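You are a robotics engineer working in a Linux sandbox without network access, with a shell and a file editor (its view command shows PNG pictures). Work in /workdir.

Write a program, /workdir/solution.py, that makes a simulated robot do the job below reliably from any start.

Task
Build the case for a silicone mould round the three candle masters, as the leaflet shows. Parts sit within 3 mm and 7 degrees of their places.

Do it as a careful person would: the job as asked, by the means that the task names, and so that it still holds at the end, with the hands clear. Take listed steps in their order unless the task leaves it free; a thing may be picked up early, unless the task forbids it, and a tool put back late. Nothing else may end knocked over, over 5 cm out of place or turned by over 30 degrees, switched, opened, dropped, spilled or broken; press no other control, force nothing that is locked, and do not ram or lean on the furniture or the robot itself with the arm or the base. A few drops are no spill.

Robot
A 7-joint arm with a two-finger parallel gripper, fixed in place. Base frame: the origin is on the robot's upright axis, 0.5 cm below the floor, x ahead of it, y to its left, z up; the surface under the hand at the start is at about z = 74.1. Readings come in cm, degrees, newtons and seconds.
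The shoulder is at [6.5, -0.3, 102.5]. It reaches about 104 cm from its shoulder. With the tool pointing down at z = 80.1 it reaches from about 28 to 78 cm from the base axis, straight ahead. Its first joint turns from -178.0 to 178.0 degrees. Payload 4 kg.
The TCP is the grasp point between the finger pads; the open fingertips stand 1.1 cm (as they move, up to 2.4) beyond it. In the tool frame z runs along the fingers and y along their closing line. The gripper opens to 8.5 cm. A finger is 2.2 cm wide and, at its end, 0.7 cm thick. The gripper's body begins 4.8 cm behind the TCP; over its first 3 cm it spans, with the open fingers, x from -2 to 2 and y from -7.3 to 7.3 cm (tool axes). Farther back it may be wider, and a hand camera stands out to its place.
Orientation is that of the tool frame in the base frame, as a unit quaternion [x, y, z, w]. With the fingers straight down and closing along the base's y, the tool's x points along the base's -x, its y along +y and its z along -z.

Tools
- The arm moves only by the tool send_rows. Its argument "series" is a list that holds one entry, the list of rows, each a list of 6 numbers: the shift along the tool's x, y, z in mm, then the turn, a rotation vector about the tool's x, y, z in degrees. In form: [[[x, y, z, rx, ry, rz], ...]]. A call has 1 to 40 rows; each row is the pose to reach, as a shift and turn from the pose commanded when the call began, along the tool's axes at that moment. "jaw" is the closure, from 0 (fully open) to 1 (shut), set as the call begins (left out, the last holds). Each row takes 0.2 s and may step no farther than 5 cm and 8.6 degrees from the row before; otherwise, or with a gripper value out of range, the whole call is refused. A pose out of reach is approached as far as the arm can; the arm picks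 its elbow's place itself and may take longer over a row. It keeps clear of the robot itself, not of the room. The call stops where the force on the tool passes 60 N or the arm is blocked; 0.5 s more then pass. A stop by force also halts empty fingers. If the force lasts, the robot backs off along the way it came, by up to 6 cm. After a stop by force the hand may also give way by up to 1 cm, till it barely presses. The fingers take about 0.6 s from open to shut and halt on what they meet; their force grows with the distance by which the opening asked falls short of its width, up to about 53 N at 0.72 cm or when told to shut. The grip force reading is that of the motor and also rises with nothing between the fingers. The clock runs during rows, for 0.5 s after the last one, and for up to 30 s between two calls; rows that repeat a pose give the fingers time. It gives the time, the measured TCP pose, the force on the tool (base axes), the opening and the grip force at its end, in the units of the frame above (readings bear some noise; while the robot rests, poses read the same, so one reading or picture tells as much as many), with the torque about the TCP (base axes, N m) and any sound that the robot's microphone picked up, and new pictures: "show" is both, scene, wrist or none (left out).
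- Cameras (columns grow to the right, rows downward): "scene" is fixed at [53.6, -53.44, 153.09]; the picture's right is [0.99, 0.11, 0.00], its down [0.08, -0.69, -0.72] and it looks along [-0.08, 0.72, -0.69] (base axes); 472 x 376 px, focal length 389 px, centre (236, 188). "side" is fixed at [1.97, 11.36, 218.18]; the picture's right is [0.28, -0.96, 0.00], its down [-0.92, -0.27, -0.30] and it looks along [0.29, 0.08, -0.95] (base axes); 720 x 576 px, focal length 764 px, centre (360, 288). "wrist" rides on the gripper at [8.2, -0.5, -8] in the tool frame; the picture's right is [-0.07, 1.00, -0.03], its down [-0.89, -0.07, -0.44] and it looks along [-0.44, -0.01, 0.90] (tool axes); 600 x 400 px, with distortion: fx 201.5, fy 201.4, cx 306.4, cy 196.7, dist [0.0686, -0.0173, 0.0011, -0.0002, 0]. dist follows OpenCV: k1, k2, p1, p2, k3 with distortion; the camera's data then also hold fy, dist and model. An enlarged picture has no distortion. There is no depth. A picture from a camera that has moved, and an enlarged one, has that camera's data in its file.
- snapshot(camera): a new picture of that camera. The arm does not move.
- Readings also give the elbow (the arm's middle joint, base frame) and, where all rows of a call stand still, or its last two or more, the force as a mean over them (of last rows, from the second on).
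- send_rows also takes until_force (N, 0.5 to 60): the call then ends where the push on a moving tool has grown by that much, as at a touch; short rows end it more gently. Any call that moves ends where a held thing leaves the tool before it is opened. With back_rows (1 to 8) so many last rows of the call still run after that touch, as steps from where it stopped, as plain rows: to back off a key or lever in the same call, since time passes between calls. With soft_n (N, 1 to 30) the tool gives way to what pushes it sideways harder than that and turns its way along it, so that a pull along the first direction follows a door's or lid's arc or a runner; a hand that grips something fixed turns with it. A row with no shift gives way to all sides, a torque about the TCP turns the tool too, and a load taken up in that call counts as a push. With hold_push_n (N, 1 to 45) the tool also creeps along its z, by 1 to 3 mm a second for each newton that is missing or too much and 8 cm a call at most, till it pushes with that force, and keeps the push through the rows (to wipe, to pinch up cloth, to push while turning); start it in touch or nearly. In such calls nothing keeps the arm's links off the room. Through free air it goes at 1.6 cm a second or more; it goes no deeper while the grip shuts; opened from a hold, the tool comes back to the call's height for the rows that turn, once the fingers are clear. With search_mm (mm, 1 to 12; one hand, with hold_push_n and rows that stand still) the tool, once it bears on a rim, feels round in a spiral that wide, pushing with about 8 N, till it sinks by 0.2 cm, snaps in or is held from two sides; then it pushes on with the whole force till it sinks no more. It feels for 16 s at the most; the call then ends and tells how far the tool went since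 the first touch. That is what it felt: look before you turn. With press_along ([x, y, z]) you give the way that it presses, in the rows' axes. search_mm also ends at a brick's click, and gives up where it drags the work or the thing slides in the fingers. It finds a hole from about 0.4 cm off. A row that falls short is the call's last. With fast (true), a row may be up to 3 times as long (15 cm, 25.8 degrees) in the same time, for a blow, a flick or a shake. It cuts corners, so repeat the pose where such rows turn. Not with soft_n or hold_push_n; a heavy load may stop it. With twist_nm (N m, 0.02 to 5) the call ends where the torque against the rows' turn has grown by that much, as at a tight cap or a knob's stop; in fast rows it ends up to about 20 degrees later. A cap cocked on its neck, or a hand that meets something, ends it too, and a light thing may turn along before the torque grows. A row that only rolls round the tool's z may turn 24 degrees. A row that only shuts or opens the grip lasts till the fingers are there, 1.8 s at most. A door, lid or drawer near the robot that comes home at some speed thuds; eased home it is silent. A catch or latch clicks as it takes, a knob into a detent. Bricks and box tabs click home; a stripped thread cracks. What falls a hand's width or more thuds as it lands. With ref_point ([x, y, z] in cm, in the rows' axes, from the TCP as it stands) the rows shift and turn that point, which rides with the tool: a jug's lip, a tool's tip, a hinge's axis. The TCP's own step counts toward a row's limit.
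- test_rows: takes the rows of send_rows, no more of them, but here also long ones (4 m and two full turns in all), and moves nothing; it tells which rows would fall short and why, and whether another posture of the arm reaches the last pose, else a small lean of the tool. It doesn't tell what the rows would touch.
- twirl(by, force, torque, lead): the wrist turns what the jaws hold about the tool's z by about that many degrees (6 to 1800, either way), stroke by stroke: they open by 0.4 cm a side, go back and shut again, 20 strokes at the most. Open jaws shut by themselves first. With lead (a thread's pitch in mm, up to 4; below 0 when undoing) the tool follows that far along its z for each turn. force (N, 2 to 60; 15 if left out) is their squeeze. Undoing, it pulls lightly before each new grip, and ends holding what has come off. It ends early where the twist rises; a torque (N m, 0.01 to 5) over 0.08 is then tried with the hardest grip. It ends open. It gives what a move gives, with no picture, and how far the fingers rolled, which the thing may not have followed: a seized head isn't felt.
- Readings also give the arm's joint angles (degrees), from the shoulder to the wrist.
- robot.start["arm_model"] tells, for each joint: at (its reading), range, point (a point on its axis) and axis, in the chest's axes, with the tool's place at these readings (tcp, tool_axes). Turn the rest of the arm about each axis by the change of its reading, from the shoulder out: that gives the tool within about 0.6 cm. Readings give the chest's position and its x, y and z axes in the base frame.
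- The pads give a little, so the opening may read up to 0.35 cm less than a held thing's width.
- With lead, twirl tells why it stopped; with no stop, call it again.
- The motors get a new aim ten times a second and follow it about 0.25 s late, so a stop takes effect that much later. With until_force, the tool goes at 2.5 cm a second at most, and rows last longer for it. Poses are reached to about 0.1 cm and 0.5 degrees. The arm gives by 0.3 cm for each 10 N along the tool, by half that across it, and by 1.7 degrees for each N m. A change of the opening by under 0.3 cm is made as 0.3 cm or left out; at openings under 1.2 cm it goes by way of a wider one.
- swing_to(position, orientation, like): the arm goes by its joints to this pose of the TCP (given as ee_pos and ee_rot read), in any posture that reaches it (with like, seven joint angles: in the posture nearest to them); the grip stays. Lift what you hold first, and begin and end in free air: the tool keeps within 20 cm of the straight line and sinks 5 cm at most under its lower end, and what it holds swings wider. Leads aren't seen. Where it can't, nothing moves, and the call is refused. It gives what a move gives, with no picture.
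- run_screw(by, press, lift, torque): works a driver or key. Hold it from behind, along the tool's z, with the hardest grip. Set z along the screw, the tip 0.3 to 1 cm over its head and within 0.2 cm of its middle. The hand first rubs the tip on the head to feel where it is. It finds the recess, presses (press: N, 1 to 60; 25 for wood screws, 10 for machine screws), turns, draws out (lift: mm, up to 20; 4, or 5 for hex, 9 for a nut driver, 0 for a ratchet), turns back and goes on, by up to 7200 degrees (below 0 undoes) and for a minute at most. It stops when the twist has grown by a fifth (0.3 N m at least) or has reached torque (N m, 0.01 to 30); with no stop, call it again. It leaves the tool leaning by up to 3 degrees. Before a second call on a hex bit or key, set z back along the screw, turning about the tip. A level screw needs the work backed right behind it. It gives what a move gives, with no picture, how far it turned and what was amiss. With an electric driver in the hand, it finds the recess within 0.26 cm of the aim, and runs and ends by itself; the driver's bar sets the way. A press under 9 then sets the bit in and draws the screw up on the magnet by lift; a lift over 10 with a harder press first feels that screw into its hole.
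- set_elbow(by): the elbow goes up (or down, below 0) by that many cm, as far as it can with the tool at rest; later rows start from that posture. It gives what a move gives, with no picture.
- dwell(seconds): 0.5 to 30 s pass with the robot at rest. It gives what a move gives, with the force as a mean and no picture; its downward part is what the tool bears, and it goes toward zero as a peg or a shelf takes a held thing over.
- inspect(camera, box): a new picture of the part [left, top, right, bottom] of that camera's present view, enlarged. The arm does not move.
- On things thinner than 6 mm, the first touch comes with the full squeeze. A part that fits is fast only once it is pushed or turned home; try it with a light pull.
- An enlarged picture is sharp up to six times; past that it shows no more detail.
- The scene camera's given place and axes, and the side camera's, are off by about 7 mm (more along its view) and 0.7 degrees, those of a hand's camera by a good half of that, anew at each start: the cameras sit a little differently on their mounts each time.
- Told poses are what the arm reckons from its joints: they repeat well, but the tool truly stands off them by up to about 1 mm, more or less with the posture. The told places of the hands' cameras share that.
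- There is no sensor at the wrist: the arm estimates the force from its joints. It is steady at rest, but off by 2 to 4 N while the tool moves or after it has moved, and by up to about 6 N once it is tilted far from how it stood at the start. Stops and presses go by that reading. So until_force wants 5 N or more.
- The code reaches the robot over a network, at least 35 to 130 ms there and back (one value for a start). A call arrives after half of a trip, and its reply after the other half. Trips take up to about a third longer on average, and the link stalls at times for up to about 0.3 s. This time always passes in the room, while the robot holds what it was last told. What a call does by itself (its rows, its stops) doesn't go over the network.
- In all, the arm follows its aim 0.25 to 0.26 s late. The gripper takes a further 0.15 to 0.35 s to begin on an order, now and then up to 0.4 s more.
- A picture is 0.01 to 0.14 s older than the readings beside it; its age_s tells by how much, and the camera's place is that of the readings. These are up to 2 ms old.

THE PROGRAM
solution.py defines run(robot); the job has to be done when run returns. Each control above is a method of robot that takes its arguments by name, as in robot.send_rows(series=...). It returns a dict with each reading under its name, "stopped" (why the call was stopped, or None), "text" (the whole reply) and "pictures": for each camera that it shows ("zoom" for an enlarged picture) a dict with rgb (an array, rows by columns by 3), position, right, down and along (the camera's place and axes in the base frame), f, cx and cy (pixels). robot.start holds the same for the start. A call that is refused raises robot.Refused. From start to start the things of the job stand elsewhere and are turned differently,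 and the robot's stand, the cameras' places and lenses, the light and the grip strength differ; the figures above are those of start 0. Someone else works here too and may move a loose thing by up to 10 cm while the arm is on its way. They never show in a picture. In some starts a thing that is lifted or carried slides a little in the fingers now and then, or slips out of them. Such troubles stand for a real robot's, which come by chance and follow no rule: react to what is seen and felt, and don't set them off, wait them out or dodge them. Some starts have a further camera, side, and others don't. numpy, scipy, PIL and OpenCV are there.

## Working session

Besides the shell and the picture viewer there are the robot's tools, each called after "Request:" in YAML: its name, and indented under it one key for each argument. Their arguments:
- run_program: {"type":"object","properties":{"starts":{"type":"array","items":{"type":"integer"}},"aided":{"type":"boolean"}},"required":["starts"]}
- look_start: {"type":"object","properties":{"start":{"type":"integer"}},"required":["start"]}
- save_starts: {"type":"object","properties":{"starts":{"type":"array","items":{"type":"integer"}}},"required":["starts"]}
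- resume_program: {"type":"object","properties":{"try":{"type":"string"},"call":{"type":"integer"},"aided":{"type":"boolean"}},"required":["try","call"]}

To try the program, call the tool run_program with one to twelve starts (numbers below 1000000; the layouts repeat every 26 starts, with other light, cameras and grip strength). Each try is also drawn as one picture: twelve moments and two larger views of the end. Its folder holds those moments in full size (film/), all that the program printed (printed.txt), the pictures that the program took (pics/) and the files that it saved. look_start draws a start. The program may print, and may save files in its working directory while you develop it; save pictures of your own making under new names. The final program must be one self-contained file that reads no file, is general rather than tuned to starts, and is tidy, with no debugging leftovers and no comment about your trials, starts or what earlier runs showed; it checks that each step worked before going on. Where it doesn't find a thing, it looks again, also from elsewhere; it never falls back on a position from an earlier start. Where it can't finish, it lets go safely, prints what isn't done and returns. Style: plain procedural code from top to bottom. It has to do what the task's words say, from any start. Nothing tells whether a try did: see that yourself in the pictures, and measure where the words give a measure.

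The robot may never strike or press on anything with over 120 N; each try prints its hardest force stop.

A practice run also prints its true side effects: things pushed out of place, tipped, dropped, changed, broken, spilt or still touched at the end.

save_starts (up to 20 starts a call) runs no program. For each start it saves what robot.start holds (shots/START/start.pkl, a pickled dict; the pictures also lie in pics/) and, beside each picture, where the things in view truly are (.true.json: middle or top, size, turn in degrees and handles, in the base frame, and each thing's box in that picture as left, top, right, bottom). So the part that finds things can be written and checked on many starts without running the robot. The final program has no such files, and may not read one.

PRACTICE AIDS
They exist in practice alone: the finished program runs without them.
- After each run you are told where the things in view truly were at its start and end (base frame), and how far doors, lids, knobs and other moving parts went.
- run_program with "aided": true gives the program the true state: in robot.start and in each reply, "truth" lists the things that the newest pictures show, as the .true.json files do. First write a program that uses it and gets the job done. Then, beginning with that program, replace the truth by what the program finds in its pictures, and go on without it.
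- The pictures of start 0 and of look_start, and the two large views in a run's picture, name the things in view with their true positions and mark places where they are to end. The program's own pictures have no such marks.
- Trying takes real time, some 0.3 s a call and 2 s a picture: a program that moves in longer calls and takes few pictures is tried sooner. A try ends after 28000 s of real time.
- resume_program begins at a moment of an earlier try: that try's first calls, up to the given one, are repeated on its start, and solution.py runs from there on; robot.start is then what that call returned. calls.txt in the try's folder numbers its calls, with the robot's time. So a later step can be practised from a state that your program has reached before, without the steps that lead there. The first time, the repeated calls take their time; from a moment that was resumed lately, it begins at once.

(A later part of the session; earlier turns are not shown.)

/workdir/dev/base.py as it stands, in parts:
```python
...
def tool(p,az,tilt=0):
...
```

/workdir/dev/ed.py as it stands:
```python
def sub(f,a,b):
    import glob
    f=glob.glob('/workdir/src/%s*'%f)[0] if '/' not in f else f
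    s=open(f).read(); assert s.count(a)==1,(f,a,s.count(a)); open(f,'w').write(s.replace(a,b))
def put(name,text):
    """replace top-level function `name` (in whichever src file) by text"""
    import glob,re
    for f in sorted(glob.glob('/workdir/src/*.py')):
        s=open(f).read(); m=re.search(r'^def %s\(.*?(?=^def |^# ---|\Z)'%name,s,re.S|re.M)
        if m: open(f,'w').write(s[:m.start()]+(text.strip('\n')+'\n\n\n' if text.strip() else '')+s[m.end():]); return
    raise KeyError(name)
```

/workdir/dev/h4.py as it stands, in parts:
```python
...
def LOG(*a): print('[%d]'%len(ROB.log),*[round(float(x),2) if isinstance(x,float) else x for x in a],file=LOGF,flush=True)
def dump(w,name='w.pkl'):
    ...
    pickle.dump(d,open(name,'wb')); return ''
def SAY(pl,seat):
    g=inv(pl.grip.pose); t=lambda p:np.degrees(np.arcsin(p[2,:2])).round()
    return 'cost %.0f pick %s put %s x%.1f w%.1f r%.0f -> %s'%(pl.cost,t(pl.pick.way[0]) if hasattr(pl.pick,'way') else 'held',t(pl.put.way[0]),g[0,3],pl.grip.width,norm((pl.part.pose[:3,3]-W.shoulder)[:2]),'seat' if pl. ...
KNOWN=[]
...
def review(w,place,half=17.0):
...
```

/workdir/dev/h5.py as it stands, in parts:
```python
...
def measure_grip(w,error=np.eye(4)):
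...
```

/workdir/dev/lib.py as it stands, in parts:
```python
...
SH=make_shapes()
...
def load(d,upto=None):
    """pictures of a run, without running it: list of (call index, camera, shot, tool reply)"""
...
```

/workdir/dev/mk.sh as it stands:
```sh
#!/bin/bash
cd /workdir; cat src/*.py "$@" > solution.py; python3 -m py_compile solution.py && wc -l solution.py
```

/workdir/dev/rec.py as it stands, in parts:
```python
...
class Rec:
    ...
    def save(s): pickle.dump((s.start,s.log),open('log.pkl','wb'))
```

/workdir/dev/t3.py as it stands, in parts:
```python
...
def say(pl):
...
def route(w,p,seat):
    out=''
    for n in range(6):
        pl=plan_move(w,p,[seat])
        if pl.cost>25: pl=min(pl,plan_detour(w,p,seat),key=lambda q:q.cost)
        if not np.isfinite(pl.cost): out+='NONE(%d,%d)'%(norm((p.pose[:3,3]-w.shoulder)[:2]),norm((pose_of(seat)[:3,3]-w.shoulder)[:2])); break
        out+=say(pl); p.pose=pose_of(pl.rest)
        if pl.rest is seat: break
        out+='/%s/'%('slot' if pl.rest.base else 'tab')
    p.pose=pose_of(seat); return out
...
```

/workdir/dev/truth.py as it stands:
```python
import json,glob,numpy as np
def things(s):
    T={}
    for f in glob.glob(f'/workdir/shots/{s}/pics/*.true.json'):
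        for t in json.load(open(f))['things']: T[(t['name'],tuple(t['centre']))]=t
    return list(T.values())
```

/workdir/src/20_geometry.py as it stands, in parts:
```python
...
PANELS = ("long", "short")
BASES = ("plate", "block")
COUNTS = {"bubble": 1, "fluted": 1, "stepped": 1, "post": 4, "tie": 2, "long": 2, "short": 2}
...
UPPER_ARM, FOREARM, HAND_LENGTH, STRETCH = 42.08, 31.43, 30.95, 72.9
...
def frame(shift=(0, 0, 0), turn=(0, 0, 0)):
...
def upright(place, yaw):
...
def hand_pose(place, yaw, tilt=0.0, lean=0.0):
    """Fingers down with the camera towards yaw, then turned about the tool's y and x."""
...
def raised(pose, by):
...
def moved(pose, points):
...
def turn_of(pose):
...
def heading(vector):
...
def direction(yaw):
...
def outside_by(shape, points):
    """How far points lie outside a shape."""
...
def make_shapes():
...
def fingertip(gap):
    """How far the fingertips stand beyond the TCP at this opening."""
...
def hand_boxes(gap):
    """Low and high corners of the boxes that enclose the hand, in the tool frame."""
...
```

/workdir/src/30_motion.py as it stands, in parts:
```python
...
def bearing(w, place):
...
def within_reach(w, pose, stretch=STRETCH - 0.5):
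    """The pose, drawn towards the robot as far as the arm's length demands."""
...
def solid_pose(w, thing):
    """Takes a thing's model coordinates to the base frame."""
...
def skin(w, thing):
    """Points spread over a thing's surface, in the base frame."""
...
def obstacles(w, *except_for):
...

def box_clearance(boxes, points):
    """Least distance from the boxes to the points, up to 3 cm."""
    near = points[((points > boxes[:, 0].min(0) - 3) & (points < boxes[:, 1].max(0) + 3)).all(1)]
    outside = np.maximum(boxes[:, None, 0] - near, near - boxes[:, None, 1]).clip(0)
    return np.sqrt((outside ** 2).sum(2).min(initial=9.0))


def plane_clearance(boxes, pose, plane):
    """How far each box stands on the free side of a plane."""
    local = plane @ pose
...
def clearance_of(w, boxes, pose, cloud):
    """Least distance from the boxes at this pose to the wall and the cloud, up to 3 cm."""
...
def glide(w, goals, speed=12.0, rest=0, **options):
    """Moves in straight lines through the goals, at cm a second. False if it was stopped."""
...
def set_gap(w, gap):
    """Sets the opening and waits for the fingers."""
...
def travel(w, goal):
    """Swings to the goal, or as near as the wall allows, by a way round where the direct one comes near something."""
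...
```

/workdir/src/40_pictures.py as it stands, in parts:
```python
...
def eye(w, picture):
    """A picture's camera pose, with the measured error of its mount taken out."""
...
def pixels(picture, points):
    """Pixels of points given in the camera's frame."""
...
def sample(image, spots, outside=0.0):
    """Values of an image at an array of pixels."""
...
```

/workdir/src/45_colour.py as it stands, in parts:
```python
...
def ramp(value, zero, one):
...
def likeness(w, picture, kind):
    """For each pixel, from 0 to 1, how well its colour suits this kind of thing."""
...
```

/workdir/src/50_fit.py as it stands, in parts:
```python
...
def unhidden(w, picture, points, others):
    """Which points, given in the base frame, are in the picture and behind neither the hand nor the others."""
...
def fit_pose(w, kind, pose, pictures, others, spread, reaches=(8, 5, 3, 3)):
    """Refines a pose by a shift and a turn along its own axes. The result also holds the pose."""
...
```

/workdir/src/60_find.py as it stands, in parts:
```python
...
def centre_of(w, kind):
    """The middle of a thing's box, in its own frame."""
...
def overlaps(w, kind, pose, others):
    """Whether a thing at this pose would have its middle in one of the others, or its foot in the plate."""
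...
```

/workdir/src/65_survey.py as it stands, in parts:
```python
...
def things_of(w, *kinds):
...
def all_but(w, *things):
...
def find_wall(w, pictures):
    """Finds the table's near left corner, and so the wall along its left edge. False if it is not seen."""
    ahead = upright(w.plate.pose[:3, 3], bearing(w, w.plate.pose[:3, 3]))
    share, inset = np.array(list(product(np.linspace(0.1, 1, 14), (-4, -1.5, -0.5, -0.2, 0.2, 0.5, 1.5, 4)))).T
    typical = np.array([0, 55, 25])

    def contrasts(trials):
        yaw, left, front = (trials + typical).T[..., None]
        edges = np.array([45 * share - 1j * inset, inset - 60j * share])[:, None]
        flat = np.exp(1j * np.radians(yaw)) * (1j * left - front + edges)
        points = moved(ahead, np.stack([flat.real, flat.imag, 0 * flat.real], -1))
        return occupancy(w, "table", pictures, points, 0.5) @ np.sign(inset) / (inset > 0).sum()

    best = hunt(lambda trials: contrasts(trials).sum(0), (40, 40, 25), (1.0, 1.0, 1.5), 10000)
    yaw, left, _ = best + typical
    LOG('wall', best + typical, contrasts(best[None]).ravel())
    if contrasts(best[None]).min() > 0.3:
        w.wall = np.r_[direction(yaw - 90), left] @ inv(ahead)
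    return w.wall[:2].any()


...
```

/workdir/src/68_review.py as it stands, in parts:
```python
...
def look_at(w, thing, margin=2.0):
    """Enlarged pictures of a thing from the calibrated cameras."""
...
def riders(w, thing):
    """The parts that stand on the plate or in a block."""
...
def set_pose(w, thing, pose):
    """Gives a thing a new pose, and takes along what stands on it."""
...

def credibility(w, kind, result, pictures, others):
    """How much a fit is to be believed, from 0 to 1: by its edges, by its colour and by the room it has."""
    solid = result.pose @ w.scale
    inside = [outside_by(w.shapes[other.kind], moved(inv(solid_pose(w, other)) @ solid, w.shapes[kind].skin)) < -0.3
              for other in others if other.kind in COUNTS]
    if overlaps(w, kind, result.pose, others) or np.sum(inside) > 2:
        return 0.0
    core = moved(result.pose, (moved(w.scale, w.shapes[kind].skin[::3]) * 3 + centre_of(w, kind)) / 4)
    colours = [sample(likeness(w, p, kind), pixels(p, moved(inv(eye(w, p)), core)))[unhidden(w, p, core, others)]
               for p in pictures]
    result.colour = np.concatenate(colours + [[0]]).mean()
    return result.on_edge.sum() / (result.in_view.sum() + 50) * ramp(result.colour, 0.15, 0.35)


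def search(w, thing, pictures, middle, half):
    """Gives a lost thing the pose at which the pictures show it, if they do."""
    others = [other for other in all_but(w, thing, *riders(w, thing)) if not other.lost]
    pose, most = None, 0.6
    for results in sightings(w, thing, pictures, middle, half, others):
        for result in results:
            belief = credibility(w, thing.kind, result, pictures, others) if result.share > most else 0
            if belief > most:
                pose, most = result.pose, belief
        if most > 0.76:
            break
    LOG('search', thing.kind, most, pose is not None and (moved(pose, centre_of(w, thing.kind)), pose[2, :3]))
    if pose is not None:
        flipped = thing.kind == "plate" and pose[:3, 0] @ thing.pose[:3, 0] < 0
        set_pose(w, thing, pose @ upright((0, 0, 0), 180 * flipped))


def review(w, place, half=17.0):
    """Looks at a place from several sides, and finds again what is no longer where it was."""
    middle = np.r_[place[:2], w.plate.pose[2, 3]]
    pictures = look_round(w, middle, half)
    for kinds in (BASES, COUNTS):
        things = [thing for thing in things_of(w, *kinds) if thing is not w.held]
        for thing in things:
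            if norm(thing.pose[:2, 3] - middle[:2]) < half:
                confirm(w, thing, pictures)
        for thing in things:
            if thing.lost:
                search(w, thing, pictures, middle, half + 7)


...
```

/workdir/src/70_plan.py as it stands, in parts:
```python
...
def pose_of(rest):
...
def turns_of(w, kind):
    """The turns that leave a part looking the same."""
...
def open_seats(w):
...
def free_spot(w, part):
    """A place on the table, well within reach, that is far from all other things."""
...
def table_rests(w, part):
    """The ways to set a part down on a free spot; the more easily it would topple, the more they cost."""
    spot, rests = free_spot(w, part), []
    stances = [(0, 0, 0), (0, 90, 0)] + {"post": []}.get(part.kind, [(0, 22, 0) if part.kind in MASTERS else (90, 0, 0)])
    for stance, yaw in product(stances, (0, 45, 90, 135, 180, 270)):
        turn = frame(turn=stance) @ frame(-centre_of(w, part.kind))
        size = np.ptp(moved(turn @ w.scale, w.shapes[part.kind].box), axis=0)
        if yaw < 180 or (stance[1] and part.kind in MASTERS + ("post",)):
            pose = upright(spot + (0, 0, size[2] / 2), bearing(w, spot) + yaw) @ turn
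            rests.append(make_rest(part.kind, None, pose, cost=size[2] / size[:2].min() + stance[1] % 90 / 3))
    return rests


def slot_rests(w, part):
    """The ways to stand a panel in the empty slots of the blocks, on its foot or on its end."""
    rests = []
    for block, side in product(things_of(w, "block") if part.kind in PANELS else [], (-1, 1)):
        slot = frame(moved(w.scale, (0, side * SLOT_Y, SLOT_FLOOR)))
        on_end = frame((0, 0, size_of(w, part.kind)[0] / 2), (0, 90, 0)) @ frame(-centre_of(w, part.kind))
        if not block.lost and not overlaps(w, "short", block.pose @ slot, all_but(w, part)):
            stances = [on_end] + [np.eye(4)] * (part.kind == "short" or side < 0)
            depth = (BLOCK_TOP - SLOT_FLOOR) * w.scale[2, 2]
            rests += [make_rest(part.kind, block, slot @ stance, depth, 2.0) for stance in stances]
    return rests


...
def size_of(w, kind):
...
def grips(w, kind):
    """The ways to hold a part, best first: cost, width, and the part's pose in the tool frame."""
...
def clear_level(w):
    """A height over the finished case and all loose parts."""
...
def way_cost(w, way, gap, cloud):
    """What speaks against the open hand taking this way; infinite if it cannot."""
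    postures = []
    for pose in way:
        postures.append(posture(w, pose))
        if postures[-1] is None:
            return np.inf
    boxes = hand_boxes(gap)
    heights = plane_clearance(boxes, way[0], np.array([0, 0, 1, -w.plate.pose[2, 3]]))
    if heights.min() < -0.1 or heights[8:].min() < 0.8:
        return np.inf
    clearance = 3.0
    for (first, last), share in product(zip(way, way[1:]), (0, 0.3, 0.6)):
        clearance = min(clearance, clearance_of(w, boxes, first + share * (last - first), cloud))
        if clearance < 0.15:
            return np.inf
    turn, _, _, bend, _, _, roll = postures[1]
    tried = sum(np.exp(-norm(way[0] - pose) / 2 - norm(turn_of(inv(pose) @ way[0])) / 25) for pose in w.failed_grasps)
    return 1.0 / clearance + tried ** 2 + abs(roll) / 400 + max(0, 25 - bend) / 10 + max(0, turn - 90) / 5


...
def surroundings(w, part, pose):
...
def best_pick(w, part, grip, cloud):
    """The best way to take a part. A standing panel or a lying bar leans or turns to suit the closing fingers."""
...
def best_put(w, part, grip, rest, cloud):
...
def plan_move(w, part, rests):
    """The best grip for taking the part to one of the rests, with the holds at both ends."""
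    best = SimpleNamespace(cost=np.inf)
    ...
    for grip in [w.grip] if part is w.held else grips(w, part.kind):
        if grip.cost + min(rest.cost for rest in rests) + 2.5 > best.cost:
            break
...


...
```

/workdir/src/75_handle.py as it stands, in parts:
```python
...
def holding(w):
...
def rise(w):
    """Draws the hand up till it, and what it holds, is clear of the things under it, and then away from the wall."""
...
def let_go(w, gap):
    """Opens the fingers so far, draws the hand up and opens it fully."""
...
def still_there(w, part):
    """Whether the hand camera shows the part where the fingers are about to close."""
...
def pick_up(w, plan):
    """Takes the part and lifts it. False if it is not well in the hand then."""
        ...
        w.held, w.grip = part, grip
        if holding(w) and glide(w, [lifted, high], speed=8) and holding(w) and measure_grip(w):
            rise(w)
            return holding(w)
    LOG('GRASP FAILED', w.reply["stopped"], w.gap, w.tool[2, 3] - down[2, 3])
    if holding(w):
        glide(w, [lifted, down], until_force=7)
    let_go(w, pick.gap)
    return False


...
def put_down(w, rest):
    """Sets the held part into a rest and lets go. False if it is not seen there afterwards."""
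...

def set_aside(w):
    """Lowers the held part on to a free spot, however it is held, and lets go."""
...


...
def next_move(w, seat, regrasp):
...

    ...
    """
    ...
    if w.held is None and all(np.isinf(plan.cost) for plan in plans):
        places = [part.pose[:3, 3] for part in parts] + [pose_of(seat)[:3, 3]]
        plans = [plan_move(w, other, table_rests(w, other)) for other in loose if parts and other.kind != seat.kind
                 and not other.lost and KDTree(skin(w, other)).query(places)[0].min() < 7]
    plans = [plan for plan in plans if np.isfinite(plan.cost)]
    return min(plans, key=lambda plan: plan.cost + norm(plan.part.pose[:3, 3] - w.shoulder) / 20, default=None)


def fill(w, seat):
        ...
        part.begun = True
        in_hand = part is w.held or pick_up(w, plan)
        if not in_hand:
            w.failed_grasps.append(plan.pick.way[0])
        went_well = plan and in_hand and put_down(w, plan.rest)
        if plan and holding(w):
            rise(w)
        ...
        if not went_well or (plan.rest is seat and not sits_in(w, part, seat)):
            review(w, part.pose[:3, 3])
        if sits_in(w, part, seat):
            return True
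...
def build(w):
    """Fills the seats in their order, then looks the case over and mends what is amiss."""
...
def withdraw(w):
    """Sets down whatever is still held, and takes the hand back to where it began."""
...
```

```bash
cd /workdir && cat > /tmp/e.py <<'E'
import sys; sys.path.insert(0,'dev')
from ed import *
put('credibility','')
put('confirm','''
def credibility(w, kind, result, pictures, others):
    """How much a fit is to be believed, from 0 to 1, by edges and colour; 0 if it floats or cuts into a part."""
    surface = moved(result.pose @ w.scale, w.shapes[kind].skin)
    height = surface[:, 2].min() - w.plate.pose[2, 3]
    gaps = np.array([outside_by(w.shapes[t.kind], moved(inv(solid_pose(w, t)), surface)) for t in others])
    cuts = (gaps[[t.kind in COUNTS for t in others]] < -0.3).sum()
    if overlaps(w, kind, result.pose, others) or cuts > 2 or height < -0.5 or min(height, gaps.min()) > 1:
        return 0.0
    core = (3 * surface + surface.mean(0)) / 4
    colours = [sample(likeness(w, p, kind), pixels(p, moved(inv(eye(w, p)), core)))[unhidden(w, p, core, others)]
               for p in pictures]
    colour = 1.0 if kind in BASES else np.concatenate(colours + [[0]]).mean()
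    return result.on_edge.sum() / (result.in_view.sum() + 50) * ramp(colour, 0.15, 0.35)


def landmarks(w, thing):
    """The other things whose places are sure, whatever has become of this one."""
    return [other for other in all_but(w, thing, *riders(w, thing)) if not other.lost]


def confirm(w, thing, pictures):
    """Measures a resting thing anew. False, and the thing counts as lost, if it is not about where it was."""
    play = [(0.5, 0.002), (0.5, 0.002), (0.002, 3)] if thing.kind in BASES else [(0.5, 0.4), (0.5, 0.4), (0.15, 5)]
    spread = (np.abs(thing.pose[:3, :3]).T @ play).T.ravel()
    spread[3] += 3 * (thing.kind in PANELS)
    result = fit_pose(w, thing.kind, thing.pose, pictures, all_but(w, thing), spread, (6, 4, 3))
    if result.share < 0.8:
        wider = fit_pose(w, thing.kind, thing.pose, pictures, all_but(w, thing), spread, (20, 14, 9, 6, 4))
        result = wider if wider.share > result.share + 0.07 else result
    LOG('confirm', thing.kind, result.values, result.on_edge, result.in_view)
    belief = credibility(w, thing.kind, result, pictures, landmarks(w, thing)) if thing.lost else result.share
    if belief > (0.45 if thing.kind in BASES else 0.6):
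        set_pose(w, thing, result.pose)
    elif result.in_view.sum() > 40:
        thing.lost = True
    return not thing.lost
''')
sub('68','''    others = [other for other in all_but(w, thing, *riders(w, thing)) if not other.lost]
    pose, most = None, 0.6
''','''    others, pose, most = landmarks(w, thing), None, 0.69
''')
sub('68','most > 0.76','most > 0.8')
sub('68','def review(w, place, half=17.0):','def review(w, place, half=17.0):')
sub('68','''            if norm(thing.pose[:2, 3] - middle[:2]) < half:''','''            if norm(thing.pose[:2, 3] - middle[:2]) < half + 7:''')
put('plan_detour','''
def plan_press(w, part, shifts, cloud):
    """The best way to set the fingertips on a lying part and to take it through these shifts."""
    best = SimpleNamespace(cost=np.inf)
    own, centre = skin(w, part), moved(part.pose, centre_of(w, part.kind))
    top = own[norm((own - centre)[:, :2], axis=1) < 1.5, 2].max()
    lengthwise = heading(max(part.pose[:2, :3].T * size_of(w, part.kind)[:, None], key=norm))
    for yaw, tilt in product(lengthwise + np.arange(0, 360, 90), (0, 20, 35, 50, -20, -35)):
        gap = np.clip(np.ptp(own @ direction(yaw + 90)) - 3.5, 0, 7)
        spot = np.r_[centre[:2], top + 0.5 + 1.1 * abs(np.sin(np.radians(tilt)))]
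        path = [shift @ hand_pose(spot, yaw, tilt) @ frame((0, 0, -fingertip(gap))) for shift in shifts]
        way = [within_reach(w, raised(path[0], clear_level(w) - spot[2])), raised(path[0], 3), *path, raised(path[-1], 3)]
        cost = abs(tilt) / 20 - gap / 2 + way_cost(w, way, gap, cloud)
        if cost < best.cost and clearance_of(w, hand_boxes(gap), path[0], own) > 0.2:
            best = SimpleNamespace(cost=cost, part=part, rest=None, way=way, gap=gap, shift=shifts[-1])
    return best


def plan_slide(w, part, options):
    """The best way to slide a lying part over the table to where it can be taken by one of these grips."""
    best = SimpleNamespace(cost=np.inf)
    own, centre = skin(w, part), moved(part.pose, centre_of(w, part.kind))
    cloud = obstacles(w, part)
    in_the_way = KDTree(cloud[cloud[:, 2] < own[:, 2].max() + 2, :2])

    def room(shift):
        points = moved(shift, own[::2])
        return min(in_the_way.query(points[:, :2], distance_upper_bound=3)[0].min(), 3,
                   (points @ w.wall[:3]).min() + w.wall[3], w.brink @ shift @ np.r_[centre, 1] - 2)

    needed = min(room(np.eye(4)) - 0.3, 0.7)
    moves = product(range(-15, 16, 3), range(-15, 16, 3), range(-60, 61, 20))
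    for effort, x, y, yaw in sorted((np.hypot(x, y) / 2 + abs(yaw) / 10, x, y, yaw) for x, y, yaw in moves):
        if effort + options[0].cost + 10 > best.cost:
            break
        shifts = [upright(centre + (k * x, k * y, 0), k * yaw) @ frame(-centre) for k in np.linspace(0, 1, 7)]
        if room(shifts[-1]) > 2.2 and all(room(shift) > needed + 0.1 * k for k, shift in enumerate(shifts)):
            later = SimpleNamespace(kind=part.kind, pose=shifts[-1] @ part.pose)
            cost = effort + 10 + min(grip.cost + best_pick(w, later, grip, cloud).cost for grip in options)
            if cost < best.cost:
                plan = plan_press(w, part, shifts, cloud)
                plan.cost += cost
                best = min(best, plan, key=lambda p: p.cost)
    return best


def plan_detour(w, part, seat):
    """The first move of the best way to the seat on which the part is slid aside, or set down and taken anew."""
    stops = table_rests(w, part) + slot_rests(w, part)
    options = grips(w, part.kind)
    clouds = [surroundings(w, part, pose_of(rest)) for rest in [seat] + stops]
    holds = np.array([[best_put(w, part, grip, rest, cloud).cost for grip in options]
                      for rest, cloud in zip([seat] + stops, clouds)])
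    to_go = np.r_[0, np.full(len(stops), np.inf)]
    for _ in range(4):
        by_grip = (holds + to_go[:, None]).min(0) + [grip.cost for grip in options]
        to_go[1:] = (holds[1:] + by_grip).min(1) + [stop.cost + 8 for stop in stops]
    for stop, cost in zip(stops, to_go[1:]):
        stop.cost = cost
    plan = plan_move(w, part, stops)
    for grip, cost in zip(options, by_grip):
        grip.cost = cost
    level = [grip for grip in options if np.isfinite(grip.cost)
             and any(abs((part.pose @ turn @ inv(grip.pose))[2, 1]) < 0.65 for turn in turns_of(w, part.kind))]
    if level and part is not w.held and np.ptp(skin(w, part)[:, 2]) < 5.5:
        slide = plan_slide(w, part, sorted(level, key=lambda grip: grip.cost)[:30])
        plan = min(plan, slide, key=lambda p: p.cost)
    return plan
''')
sub('70','''    heights = plane_clearance(boxes, way[0], np.array([0, 0, 1, -w.plate.pose[2, 3]]))
''','''    heights = plane_clearance(boxes, min(way, key=lambda pose: pose[2, 3]), np.array([0, 0, 1, -w.plate.pose[2, 3]]))
''')
sub('65','''    yaw, left, _ = best + typical''','''    yaw, left, front = best + typical''')
sub('65','''@ inv(ahead)
''','''@ inv(ahead)
        w.brink = np.r_[direction(yaw), front] @ inv(ahead)
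''')
sub('65',"Finds the table's near left corner, and so the wall along its left edge. False if it is not seen.","Finds the table's near edge, and its left edge along the wall. False if they are not seen.")
sub('75','''        if holding(w) and glide(w, [lifted, high], speed=8) and holding(w) and measure_grip(w):
            rise(w)
            return holding(w)
    LOG('GRASP FAILED', w.reply["stopped"], w.gap, w.tool[2, 3] - down[2, 3])
    if holding(w):
        glide(w, [lifted, down], until_force=7)
    let_go(w, pick.gap)
    return False
''','''        clear = within_reach(w, raised(lifted, 0.6 * (high - lifted)[2, 3]), STRETCH)
        if abs(w.gap - grip.width) < 0.3 + 0.2 * grip.width and holding(w):
            if glide(w, [lifted, clear, high], speed=8) and holding(w) and measure_grip(w):
                rise(w)
                return holding(w)
            if holding(w):
                glide(w, [clear, lifted, down], until_force=7)
    LOG('GRASP FAILED', w.reply["stopped"], w.gap, w.tool[2, 3] - down[2, 3])
    let_go(w, pick.gap)
    return False
''')
put('set_aside','''
def slide_along(w, plan):
    """Sets the fingertips on a lying part and slides it. False if it is not seen where it should be then."""
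    part, (high, near, *path, _) = plan.part, plan.way
    if not travel(w, high) or not confirm(w, part, look_at(w, part)):
        return False
    set_gap(w, plan.gap)
    if (glide(w, [high, near, path[0]], until_force=12) and still_there(w, part)
            and not glide(w, [raised(path[0], -2)], speed=1, until_force=6)):
        sunk = w.tool[2, 3] - path[0][2, 3] - 0.2
        glide(w, [raised(path[0], sunk)])
        LOG('press', sunk, w.reply["force"])
        glide(w, [raised(pose, sunk) for pose in path[1:]], speed=4, until_force=20)
        LOG('pressed', w.reply["stopped"], w.reply["force"])
        part.pose = plan.shift @ part.pose
    let_go(w, plan.gap)
    return confirm(w, part, look_at(w, part))


def carry_out(w, plan):
    """Makes one planned move of a part. False if anything went amiss."""
    if plan.rest is None:
        return slide_along(w, plan)
    if plan.part is not w.held and not pick_up(w, plan):
        w.failed_grasps.append(plan.pick.way[0])
        return False
    return put_down(w, plan.rest)


def set_aside(w):
    """Lowers the held part on to a free spot, however it is held, and lets go."""
    spot = free_spot(w, w.held)
    travel(w, hand_pose(np.r_[spot[:2], clear_level(w) + 12], bearing(w, spot)))
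    if holding(w):
        glide(w, [raised(w.aim, spot[2] - w.aim[2, 3])], until_force=7)
    let_go(w, w.grip.width + 1)
''')
sub('75','''        in_hand = part is w.held or pick_up(w, plan)
        if not in_hand:
            w.failed_grasps.append(plan.pick.way[0])
        went_well = plan and in_hand and put_down(w, plan.rest)
''','''        went_well = plan and carry_out(w, plan)
''')
sub('75','''            review(w, part.pose[:3, 3])
        if sits_in''','''            part.lost = True
            review(w, part.pose[:3, 3])
        if sits_in''')
sub('dev/h4.py','''def SAY(pl,seat):
''','''def SAY(pl,seat):
    if pl.rest is None: return 'cost %.0f SLIDE %s yaw %.0f tilt %.0f gap %.1f'%(pl.cost,(pl.way[-2]-pl.way[2])[:2,3],turn_of(pl.shift)[2],np.degrees(np.arcsin(pl.way[0][2,0])),pl.gap)
''')
sub('dev/t3.py','''        out+=say(pl)''','''        if pl.rest is None: out+='SLIDE%.0f%s%.0f/'%(pl.cost,(pl.way[-2]-pl.way[2])[:2,3].round(),turn_of(pl.shift)[2]); p.pose=pl.shift@p.pose; continue
        out+=say(pl)''')
E
python3 /tmp/e.py; cat > dev/t11.py <<'E'
from t3 import *
for d,kind in (('018_start0','short'),('018_start2','long'),('018_start6','long'),('018_start7','long'),('018_start7','short')):
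    w=SimpleNamespace(**pickle.load(open('runs/%s/w.pkl'%d,'rb'))); w.shapes=SH
    n=np.array([-w.wall[1],w.wall[0],0]); w.brink=np.r_[n,-n@w.shoulder-35]
    p=[t for t in things_of(w,kind) if abs(t.pose[2,2])<.6][0]; t0=time.time()
    print(d,kind,route(w,p,[s for s in open_seats(w) if s.kind==kind][0]),'%.0fs'%(time.time()-t0),flush=True)
E
python3 dev/t11.py
```

```text
018_start0 short SLIDE40[-3.  0.]0/30t-29>60w6.7L2/slot/10t60>-30 43s
018_start2 long NONE(77,59) 19s
018_start6 long SLIDE33[3. 3.]0/23t25>-65w6.1/slot/5t-65>25 43s
018_start7 long SLIDE34[0. 3.]0/24t25>-65w6.2/slot/6t-65>25 38s
018_start7 short NONE(61,69) 25s
```

```bash
cd /workdir && cat > /tmp/e.py <<'E'
import sys; sys.path.insert(0,'dev')
from ed import *
sub('70','''def plan_press(''','''def lengthwise(w, part):
    """The heading of a lying part's longest side."""
    return heading(max(part.pose[:2, :3].T * size_of(w, part.kind)[:, None], key=norm))


def plan_press(''')
sub('70','''    lengthwise = heading(max(part.pose[:2, :3].T * size_of(w, part.kind)[:, None], key=norm))
''','')
sub('70','product(lengthwise + np','product(lengthwise(w, part) + np')
sub('70','''        shifts = [upright(centre + (k * x, k * y, 0), k * yaw) @ frame(-centre) for k in np.linspace(0, 1, 7)]
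''','''        step = moved(upright((0, 0, 0), lengthwise(w, part)), (x, y, 0))
        shifts = [upright(centre + k * step, k * yaw) @ frame(-centre) for k in np.linspace(0, 1, 7)]
''')
E
python3 /tmp/e.py; cat > /tmp/d.py <<'E'
import sys; sys.path.insert(0,'dev')
import lib
from t3 import *
_ps,_pp=lib.plan_slide,lib.plan_press
def ps(w,p,o): print('options',[(round(g.cost),round(np.degrees(np.arctan2(inv(g.pose)[0,2],abs(inv(g.pose)[1,2])))),round(g.width,1)) for g in o][:12]); return _ps(w,p,o)
N=[0,0]
def pp(*a): r=_pp(*a); N[0]+=1; N[1]+=np.isfinite(r.cost); return r
lib.plan_slide,lib.plan_press=ps,pp
for d,kind in (('018_start2','long'),('018_start7','short')):
    w=SimpleNamespace(**pickle.load(open('runs/%s/w.pkl'%d,'rb'))); w.shapes=SH
    n=np.array([-w.wall[1],w.wall[0],0]); w.brink=np.r_[n,-n@w.shoulder-35]
    p=[t for t in things_of(w,kind) if abs(t.pose[2,2])<.6][0]; t0=time.time()
    print([(round(norm((pose_of(r)[:3,3]-w.shoulder)[:2]))) for r in slot_rests(w,p)])
    print(d,kind,route(w,p,[s for s in open_seats(w) if s.kind==kind][0]),N,'%.0fs'%(time.time()-t0),flush=True)
E
python3 /tmp/d.py
```

```text
[77, 75, 72, 75]
options [(23, 25, np.float64(6.4)), (24, 33, np.float64(6.4)), (24, 25, np.float64(6.4)), (25, 40, np.float64(6.4)), (25, -30, np.float64(6.4)), (25, 33, np.float64(6.4)), (25, 33, np.float64(6.4)), (25, 47, np.float64(6.4)), (26, 40, np.float64(6.4)), (26, 40, np.float64(6.4)), (26, 25, np.float64(6.4)), (26, -37, np.float64(6.4))]
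018_start2 long NONE(77,59) [0, 0] 20s
[69, 70, 66, 67]
options [(33, 40, np.float64(6.2)), (33, -30, np.float64(6.2)), (33, 47, np.float64(6.2)), (34, -37, np.float64(6.2)), (34, 55, np.float64(6.2)), (34, 40, np.float64(6.2)), (34, -30, np.float64(6.2)), (35, 47, np.float64(6.2)), (35, 62, np.float64(6.2)), (35, 47, np.float64(6.2)), (35, -30, np.float64(6.2)), (35, 33, np.float64(6.2))]
018_start7 short NONE(61,69) [0, 0] 25s
```

```bash
cd /workdir && cat > /tmp/d.py <<'E'
import sys; sys.path.insert(0,'dev')
from t3 import *
ims=[]
for d,kind in (('018_start2','long'),('018_start7','short')):
    w=SimpleNamespace(**pickle.load(open('runs/%s/w.pkl'%d,'rb'))); w.shapes=SH
    p=[t for t in things_of(w,kind) if abs(t.pose[2,2])<.6][0]
    im=np.full((420,420,3),255,'uint8'); c=moved(p.pose,centre_of(w,kind)); T=inv(upright(c,bearing(w,c)))
    for t in w.things:
        for q in moved(T,skin(w,t)): cv2.circle(im,(int(210-7*q[1]),int(210-7*q[0])),1,(0,0,255) if t is p else (0,0,0) if q[2]<2.5 else (200,200,200),-1)
    ims.append(im); print(w.wall, c-w.shoulder, w.plate.pose[2,3])
cv2.imwrite('/tmp/a.png',np.hstack(ims))
E
python3 /tmp/d.py
```

```text
[ 0.51 -0.86  0.   60.06] [ 76.53  25.74 -29.3 ] 73.06077408608938
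[ 0.66 -0.76  0.   59.7 ] [ 20.9   59.96 -28.92] 72.34076507088936
```

View /tmp/a.png

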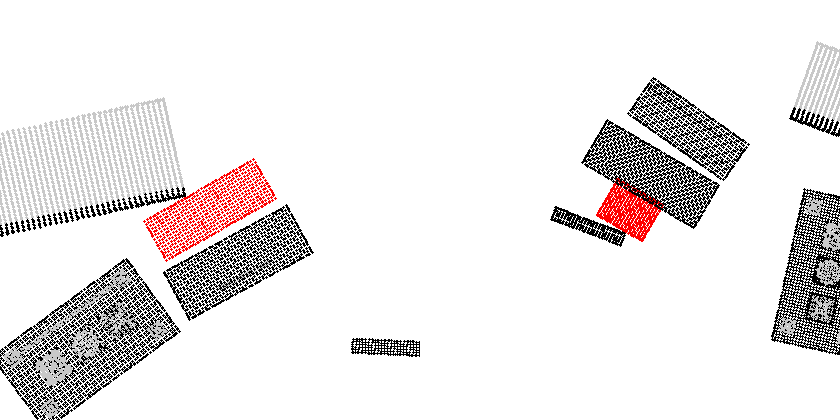

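```bash
cd /workdir && cat > /tmp/e.py <<'E'
import sys; sys.path.insert(0,'dev')
from ed import *
put('within','''
def distance_to(w, thing, points, growth=0.0):
    """How far points lie outside a thing's box, grown by so much; below zero inside it."""
    shape, points = w.shapes[thing.kind], moved(inv(solid_pose(w, thing)), points)
    return (np.maximum(shape.low - points, points - shape.high) - growth).max(-1)


def within(w, thing, points, growth):
    return distance_to(w, thing, points, growth) < 0
''')
put('plan_slide','''
def slide_paths(w, part):
    """The ways to slide a lying part into the open without touching anything new, shortest first: effort and shifts."""
    own, centre = skin(w, part)[::3], moved(part.pose, centre_of(w, part.kind))
    near = [thing for thing in all_but(w, part) if distance_to(w, thing, own).min() < 20]
    axes = upright(centre, lengthwise(w, part))

    def room(shift):
        points = moved(shift, own)
        return np.array([distance_to(w, thing, points).min() for thing in near]
                        + [(points @ w.wall[:3]).min() + w.wall[3], w.brink @ shift @ axes[:, 3] - 2])

    needed = np.minimum(room(np.eye(4)) - 0.25, 0.7)
    moves = product(range(-18, 19, 3), range(-12, 13, 3), range(-60, 61, 20))
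    shares = np.linspace(0, 1, 9)
    for effort, x, y, yaw in sorted((np.hypot(x, y) / 2 + abs(yaw) / 10, x, y, yaw) for x, y, yaw in moves):
        for late in (shares, (2 * shares - 1).clip(0)):
            shifts = [axes @ upright((k * x, n * y, 0), n * yaw) @ inv(axes) for k, n in zip(shares, late)]
            if room(shifts[-1]).min() > 2.2 and all((room(shift) > needed).all() for shift in shifts[1:]):
                yield effort, shifts
                break


def plan_slide(w, part, options, to_beat):
    """The best way to slide a lying part to where it can be taken by one of these grips, unless to_beat is better."""
    best, cloud = to_beat, surroundings(w, part, part.pose)
    for effort, shifts in slide_paths(w, part):
        if effort + options[0].cost + 12 > best.cost:
            break
        later = SimpleNamespace(kind=part.kind, pose=shifts[-1] @ part.pose)
        cost = effort + 10 + min(grip.cost + best_pick(w, later, grip, cloud).cost for grip in options)
        if cost < best.cost:
            plan = plan_press(w, part, shifts, cloud)
            plan.cost += cost
            best = min(best, plan, key=lambda p: p.cost)
    return best
''')
sub('70','''        slide = plan_slide(w, part, sorted(level, key=lambda grip: grip.cost)[:30])
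        plan = min(plan, slide, key=lambda p: p.cost)
''','''        return plan_slide(w, part, sorted(level, key=lambda grip: grip.cost)[:20], plan)
''')
E
python3 /tmp/e.py; python3 -m cProfile -s cumtime dev/t11.py | head -36 | cut -c1-130
```

```text
018_start0 short SLIDE39[-3. -1.]0/30t-29>60w6.7L2/slot/10t60>-30 46s
018_start2 long NONE(77,59) 22s
018_start6 long SLIDE33[2. 2.]0/24t25>-65w6.1/slot/5t-65>25 46s
018_start7 long SLIDE34[2. 2.]0/25t25>-65w6.2/slot/6t-65>25 39s
018_start7 short NONE(61,69) 27s
         66948938 function calls (66901625 primitive calls) in 180.802 seconds

   Ordered by: cumulative time

   ncalls  tottime  percall  cumtime  percall filename:lineno(function)
    413/1    0.003    0.000  180.803  180.803 {built-in method builtins.exec}
        1    0.001    0.001  180.803  180.803 t11.py:1(<module>)
        5    0.003    0.001  180.284   36.057 t3.py:17(route)
        8    0.056    0.007  174.970   21.871 70_plan.py:273(plan_detour)
    61166    6.895    0.000  174.183    0.003 70_plan.py:152(best_hold)
    50888    0.084    0.000  162.166    0.003 70_plan.py:194(best_put)
   116992    1.135    0.000  151.471    0.001 70_plan.py:131(way_cost)
   212356    0.517    0.000  126.175    0.001 30_motion.py:81(clearance_of)
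   224263   51.392    0.000  107.034    0.000 30_motion.py:59(box_clearance)
  3204683   54.655    0.000   54.655    0.000 {method 'reduce' of 'numpy.ufunc' objects}
   517155    0.141    0.000   26.516    0.000 _methods.py:66(_all)
   227403    0.117    0.000   26.284    0.000 {method 'all' of 'numpy.ndarray' objects}
   492585    0.204    0.000   24.887    0.000 {method 'sum' of 'numpy.ndarray' objects}
   492585    0.114    0.000   24.683    0.000 _methods.py:49(_sum)
   405780   16.466    0.000   16.542    0.000 20_geometry.py:46(moved)
    10278    0.016    0.000   12.149    0.001 70_plan.py:184(best_pick)
    33965    0.070    0.000   11.413    0.000 {built-in method builtins.sum}
   178745    0.730    0.000   11.343    0.000 70_plan.py:148(<genexpr>)
  1431777    2.882    0.000   11.140    0.000 20_geometry.py:26(frame)
   236265    3.457    0.000   10.791    0.000 30_motion.py:3(posture)
       19    0.031    0.002   10.474    0.551 70_plan.py:198(plan_move)
   144868    2.326    0.000    8.324    0.000 20_geometry.py:50(turn_of)
        8    0.002    0.000    7.729    0.966 70_plan.py:258(plan_slide)
   812195    3.312    0.000    7.431    0.000 _linalg.py:557(inv)
  1431777    5.132    0.000    5.132    0.000 {Rodrigues}
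681752/650723    0.182    0.000    4.646    0.000 {built-in method builtins.min}
```

```bash
cd /workdir && cat > /tmp/e.py <<'E'
import sys; sys.path.insert(0,'dev')
from ed import *
sub('70','''    moves = product(range(-18, 19, 3), range(-12, 13, 3), range(-60, 61, 20))
    shares = np.linspace(0, 1, 9)
''','''    moves = product(range(-24, 25, 3), range(-12, 13, 3), range(-60, 61, 20))
    even = np.linspace(0, 1, 9)
    early, late = (2 * even).clip(0, 1), (2 * even - 1).clip(0, 1)
''')
sub('70','''        for late in (shares, (2 * shares - 1).clip(0)):
            shifts = [axes @ upright((k * x, n * y, 0), n * yaw) @ inv(axes) for k, n in zip(shares, late)]
''','''        for along, across in ((even, even), (even, late), (early, late)):
            shifts = [axes @ upright((k * x, n * y, 0), n * yaw) @ inv(axes) for k, n in zip(along, across)]
''')
sub('70','own).min() < 20]','own).min() < 27]')
put('box_clearance','''
def box_clearance(boxes, points):
    """Least distance from the boxes to the points, up to 3 cm."""
    for axis, low, high in zip(range(3), boxes[:, 0].min(0) - 3, boxes[:, 1].max(0) + 3):
        points = points[(points[:, axis] > low) & (points[:, axis] < high)]
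    squares = sum(np.maximum(low[:, None] - values, values - high[:, None]).clip(0) ** 2
                  for values, low, high in zip(points.T, boxes[:, 0].T, boxes[:, 1].T))
    return np.sqrt(squares.min(initial=9.0))
''')
sub('70','''for play in product''' if False else '''    holds = np.array([[best_put(w, part, grip, rest, cloud).cost for grip in options]''','''    holds = np.array([[best_put(w, part, grip, rest, cloud).cost for grip in options]''')
sub('70','''    return rests


def slot_rests''','''    return [rest for rest in rests if rest.cost < 10]


def slot_rests''')
E
python3 /tmp/e.py; python3 dev/t11.py
```

```text
018_start0 short SLIDE39[-3. -1.]0/30t-29>60w6.7L2/slot/10t60>-30 16s
018_start2 long NONE(77,59) 11s
018_start6 long SLIDE33[2. 2.]0/24t25>-65w6.1/slot/5t-65>25 13s
018_start7 long SLIDE34[2. 2.]0/25t25>-65w6.2/slot/6t-65>25 10s
018_start7 short NONE(61,69) 13s
```

```bash
cd /workdir && cat > /tmp/d.py <<'E'
import sys; sys.path.insert(0,'dev')
import lib
from t3 import *
_pp=lib.plan_press
N=[0,0]
def pp(*a): r=_pp(*a); N[0]+=1; N[1]+=np.isfinite(r.cost); return r
lib.plan_press=pp
for d,kind in (('018_start2','long'),('018_start7','short')):
    w=SimpleNamespace(**pickle.load(open('runs/%s/w.pkl'%d,'rb'))); w.shapes=SH
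    n=np.array([-w.wall[1],w.wall[0],0]); w.brink=np.r_[n,-n@w.shoulder-35]
    p=[t for t in things_of(w,kind) if abs(t.pose[2,2])<.6][0]; t0=time.time()
    print([(t.kind,round(float(distance_to(w,t,skin(w,p)).min()),2)) for t in all_but(w,p) if distance_to(w,t,skin(w,p)).min()<3],len(list(slide_paths(w,p))))
    print(d,kind,route(w,p,[s for s in open_seats(w) if s.kind==kind][0]),N,'%.0fs'%(time.time()-t0),flush=True)
E
python3 /tmp/d.py
```

```text
[('leaflet', 0.38), ('block', 1.42)] 221
018_start2 long NONE(77,59) [46, np.int64(0)] 14s
[('tie', 0.36), ('block', 0.06)] 361
018_start7 short NONE(61,69) [46, np.int64(0)] 15s
```

```bash
cd /workdir && cat > /tmp/e.py <<'E'
import sys; sys.path.insert(0,'dev')
from ed import *
put('plan_press','''
def laid_flat(w, part):
    """The pose of a part once it no longer leans on anything."""
    up = max(np.vstack([part.pose[:3, :3].T, -part.pose[:3, :3].T]), key=lambda axis: axis[2])
    centre = moved(part.pose, centre_of(w, part.kind))
    pose = frame(centre, np.degrees(np.cross(up, (0, 0, 1)))) @ frame(-centre) @ part.pose
    return raised(pose, w.plate.pose[2, 3] - moved(pose @ w.scale, w.shapes[part.kind].skin)[:, 2].min())


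def plan_press(w, part, shifts, cloud):
    """The best way to set the fingertips on a lying part and to take it through these shifts."""
    best = SimpleNamespace(cost=np.inf)
    own, along = skin(w, part), lengthwise(w, part)
    for share, yaw, tilt in product((0, -0.22, 0.22), along + np.arange(0, 360, 90), (0, 20, 35, 50, -20, -35)):
        spot = moved(part.pose, centre_of(w, part.kind)) + share * np.ptp(own @ direction(along)) * direction(along)
        spot[2] = own[norm((own - spot)[:, :2], axis=1) < 1.5, 2].max() + 0.5 + 1.1 * abs(np.sin(np.radians(tilt)))
        gap = np.clip(np.ptp(own @ direction(yaw + 90)) * (1 - 2 * abs(share)) - 3.5, 0, 7)
        cost = abs(tilt) / 20 + 10 * abs(share) + (7 - gap) / 2
        if cost < best.cost:
            path = [shift @ hand_pose(spot, yaw, tilt) @ frame((0, 0, -fingertip(gap))) for shift in shifts]
            way = [within_reach(w, raised(path[0], clear_level(w) - spot[2])), raised(path[0], 3), *path]
            cost += way_cost(w, way + [raised(path[-1], 3)], gap, cloud)
            if cost < best.cost and clearance_of(w, hand_boxes(gap), path[0], own) > 0.2:
                best = SimpleNamespace(cost=cost, part=part, rest=None, way=way, gap=gap,
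                                       goal=shifts[-1] @ laid_flat(w, part))
    return best
''')
sub('70','pose=shifts[-1] @ part.pose)','pose=shifts[-1] @ laid_flat(w, part))')
sub('70','options[0].cost + 12 >','options[0].cost + 11 >')
sub('70','cost = effort + 10 + min','cost = effort + 7 + min')
sub('75','(high, near, *path, _)','(high, near, *path)')
sub('75','part.pose = plan.shift @ part.pose','part.pose = plan.goal')
sub('75','''        places = [part.pose[:3, 3] for part in parts] + [pose_of(seat)[:3, 3]]
        plans = [plan_move(w, other, table_rests(w, other)) for other in loose if parts and other.kind != seat.kind
                 and not other.lost and KDTree(skin(w, other)).query(places)[0].min() < 7]
''','''        wanted = np.vstack([skin(w, part) for part in parts] + [pose_of(seat)[:3, 3]])
        plans = [plan_move(w, other, [rest for rest in table_rests(w, other) + slot_rests(w, other)
                                      if norm(wanted - pose_of(rest)[:3, 3], axis=1).min() > 12])
                 for other in loose if parts and other.kind != seat.kind and not other.lost
                 and distance_to(w, other, wanted).min() < 9]
''')
sub('70','min(rest.cost for rest in rests) + 2.5 >','min([rest.cost for rest in rests], default=np.inf) + 2.5 >=')
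sub('70','''depth, 2.0) for stance in stances]''','''depth, 2.0 + 2 * (stance is on_end))
                      for stance in stances]''')
sub('dev/h4.py','(pl.way[-2]-pl.way[2])[:2,3],turn_of(pl.shift)[2]','(pl.way[-1]-pl.way[2])[:2,3],turn_of(pl.way[-1]@inv(pl.way[2]))[2]')
sub('dev/t3.py','(pl.way[-2]-pl.way[2])[:2,3].round(),turn_of(pl.shift)[2]); p.pose=pl.shift@p.pose','(pl.way[-1]-pl.way[2])[:2,3].round(),turn_of(pl.way[-1]@inv(pl.way[2]))[2]); p.pose=pl.goal')
E
python3 /tmp/e.py; python3 dev/t11.py; dev/mk.sh dev/rec.py dev/h4.py dev/h5.py; grep -n "review\|REVIEW" runs/018_start6/log.txt; head -3 runs/018_start6/calls.txt; wc -l runs/018_start6/calls.txt
```

```text
018_start0 short SLIDE42[-3. -1.]0/32t40>-50x-1w6.7/slot/10t60>-30 16s
018_start2 long NONE(77,59) 12s
018_start6 long SLIDE35[2. 2.]-0/26t25>-65w6.1/slot/5t-65>25 13s
018_start7 long SLIDE37[2. 2.]0/27t33>-57x-1w6.2/slot/6t-65>25 10s
018_start7 short SLIDE51[  1. -11.]-0/36t-30>60w6.2/slot/14t-57>33x-3w0.4 15s
1832 solution.py
20:[104] REVIEW [-0.61 77.94 74.69]
87:[282] REVIEW [60.36 35.02 85.92]
107:[326] REVIEW [ 3.9  64.   85.88]
1 8.8 s swing_to
2 8.9 s inspect
3 11.6 s swing_to
350 runs/018_start6/calls.txt
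```

```bash
cd /workdir && cat > dev/h6.py <<'E'

# resume harness: goes on from a pickled world (RESUME = run folder, log index)
def run(robot):
    global ROB,W
    ROB=Rec(robot); d=pickle.load(open('/workdir/runs/%s/wr%d.pkl'%RESUME,'rb')); ROB.start=d['robot'].start; KNOWN.extend(ROB.start.get('truth') or [])
    w=W=SimpleNamespace(**d); w.robot=ROB; w.shapes=make_shapes()
    if not hasattr(w,'brink'): n=np.array([-w.wall[1],w.wall[0],0]); w.brink=np.r_[n,-n@w.shoulder-35]
    l=[l for l in open('/workdir/runs/%s/log.txt'%RESUME[0]) if l.startswith('[%d] REVIEW'%RESUME[1])][0]
    try:
        review(w,np.array(l.split('[')[2].strip().rstrip(']').split(),float)); build(w); print([s.kind for s in open_seats(w)]); withdraw(w)
    finally: ROB.save(); dump(w)
E
cat > dev/res.sh <<'E'
#!/bin/bash
# dev/res.sh RUN LOGINDEX [extra.py]: builds a resume program, prints the call to resume at
cd /workdir; echo "RESUME=('$1',$2)" > /tmp/res.py; dev/mk.sh dev/rec.py dev/h4.py /tmp/res.py dev/h6.py $3
python3 -c "
import pickle; s,l=pickle.load(open('runs/$1/log.pkl','rb')); print('call',sum(not isinstance(r,str) for n,k,r in l[:$2]))"
E
chmod +x dev/res.sh; dev/res.sh 018_start0 389; sed -n 387,390p runs/018_start0/calls.txt
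```

```text
1830 solution.py
call 389
387 665.6 s send_rows
388 667.0 s send_rows
389 669.5 s send_rows
390 680.7 s swing_to
```

Request:
resume_program:
  try: "018_start0"
  call: 389
  aided: true

```text
start 0: the program ran to its end; ended at 1119 s after 234 calls; force stops 0; side effects: none; picture: runs/019_start0/film.png
truly, at the start (base frame, cm): mould case plate middle [61.6, 24.3, 75.3], turned -54.0 degrees; corner post middle [56.6, 1.8, 78.5], turned -69.0 degrees; corner post middle [53.9, -4.7, 78.5], turned -68.0 degrees; corner post middle [61.7, -5.2, 78.5], turned -74.0 degrees; corner post middle [61.7, -17.0, 78.5], turned -42.0 degrees; bubble candle master middle [42.5, 21.5, 76.7], turned 72.0 degrees; fluted candle master middle [14.5, 56.3, 76.8], turned -39.0 degrees; stepped candle master middle [44.5, 37.0, 76.7], turned -37.0 degrees; long wall panel middle [43.4, 59.7, 78.0], turned 111.0 degrees; short wall panel middle [39.1, 58.0, 78.0], turned 111.0 degrees; tie bar middle [27.7, 37.9, 74.9], turned -113.0 degrees; long wall panel middle [74.5, -1.2, 78.0], turned 126.0 degrees; short wall panel middle [70.8, -3.9, 78.0], turned 126.0 degrees; tie bar middle [80.3, 8.3, 74.9], turned 62.0 degrees; panel block middle [41.3, 58.9, 75.1], turned -69.0 degrees
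truly, at the end (base frame, cm): mould case plate middle [61.6, 24.3, 75.3], turned -54.0 degrees; corner post middle [59.5, 35.8, 79.3], turned -54.0 degrees; corner post middle [71.8, 18.8, 79.3], turned -54.0 degrees; corner post middle [63.7, 12.9, 79.3], turned -54.0 degrees; corner post middle [51.4, 30.0, 79.3], turned 36.0 degrees; bubble candle master middle [57.9, 29.5, 78.4], turned 36.0 degrees; fluted candle master middle [61.6, 24.4, 78.4], turned -144.0 degrees; stepped candle master middle [65.3, 19.3, 78.4], turned -144.0 degrees; long wall panel middle [57.5, 21.5, 79.1], turned -54.0 degrees; short wall panel middle [67.8, 15.9, 79.1], turned 36.0 degrees; tie bar middle [55.5, 32.9, 83.5], turned -54.0 degrees; long wall panel middle [65.6, 27.3, 79.1], turned 126.0 degrees; short wall panel middle [55.5, 32.9, 79.1], turned -144.0 degrees; tie bar middle [67.7, 15.8, 83.5], turned 126.0 degrees; panel block middle [41.3, 58.9, 75.1], turned -69.0 degrees
REFUSED swing_to it found no way there; nothing moved
[]
```

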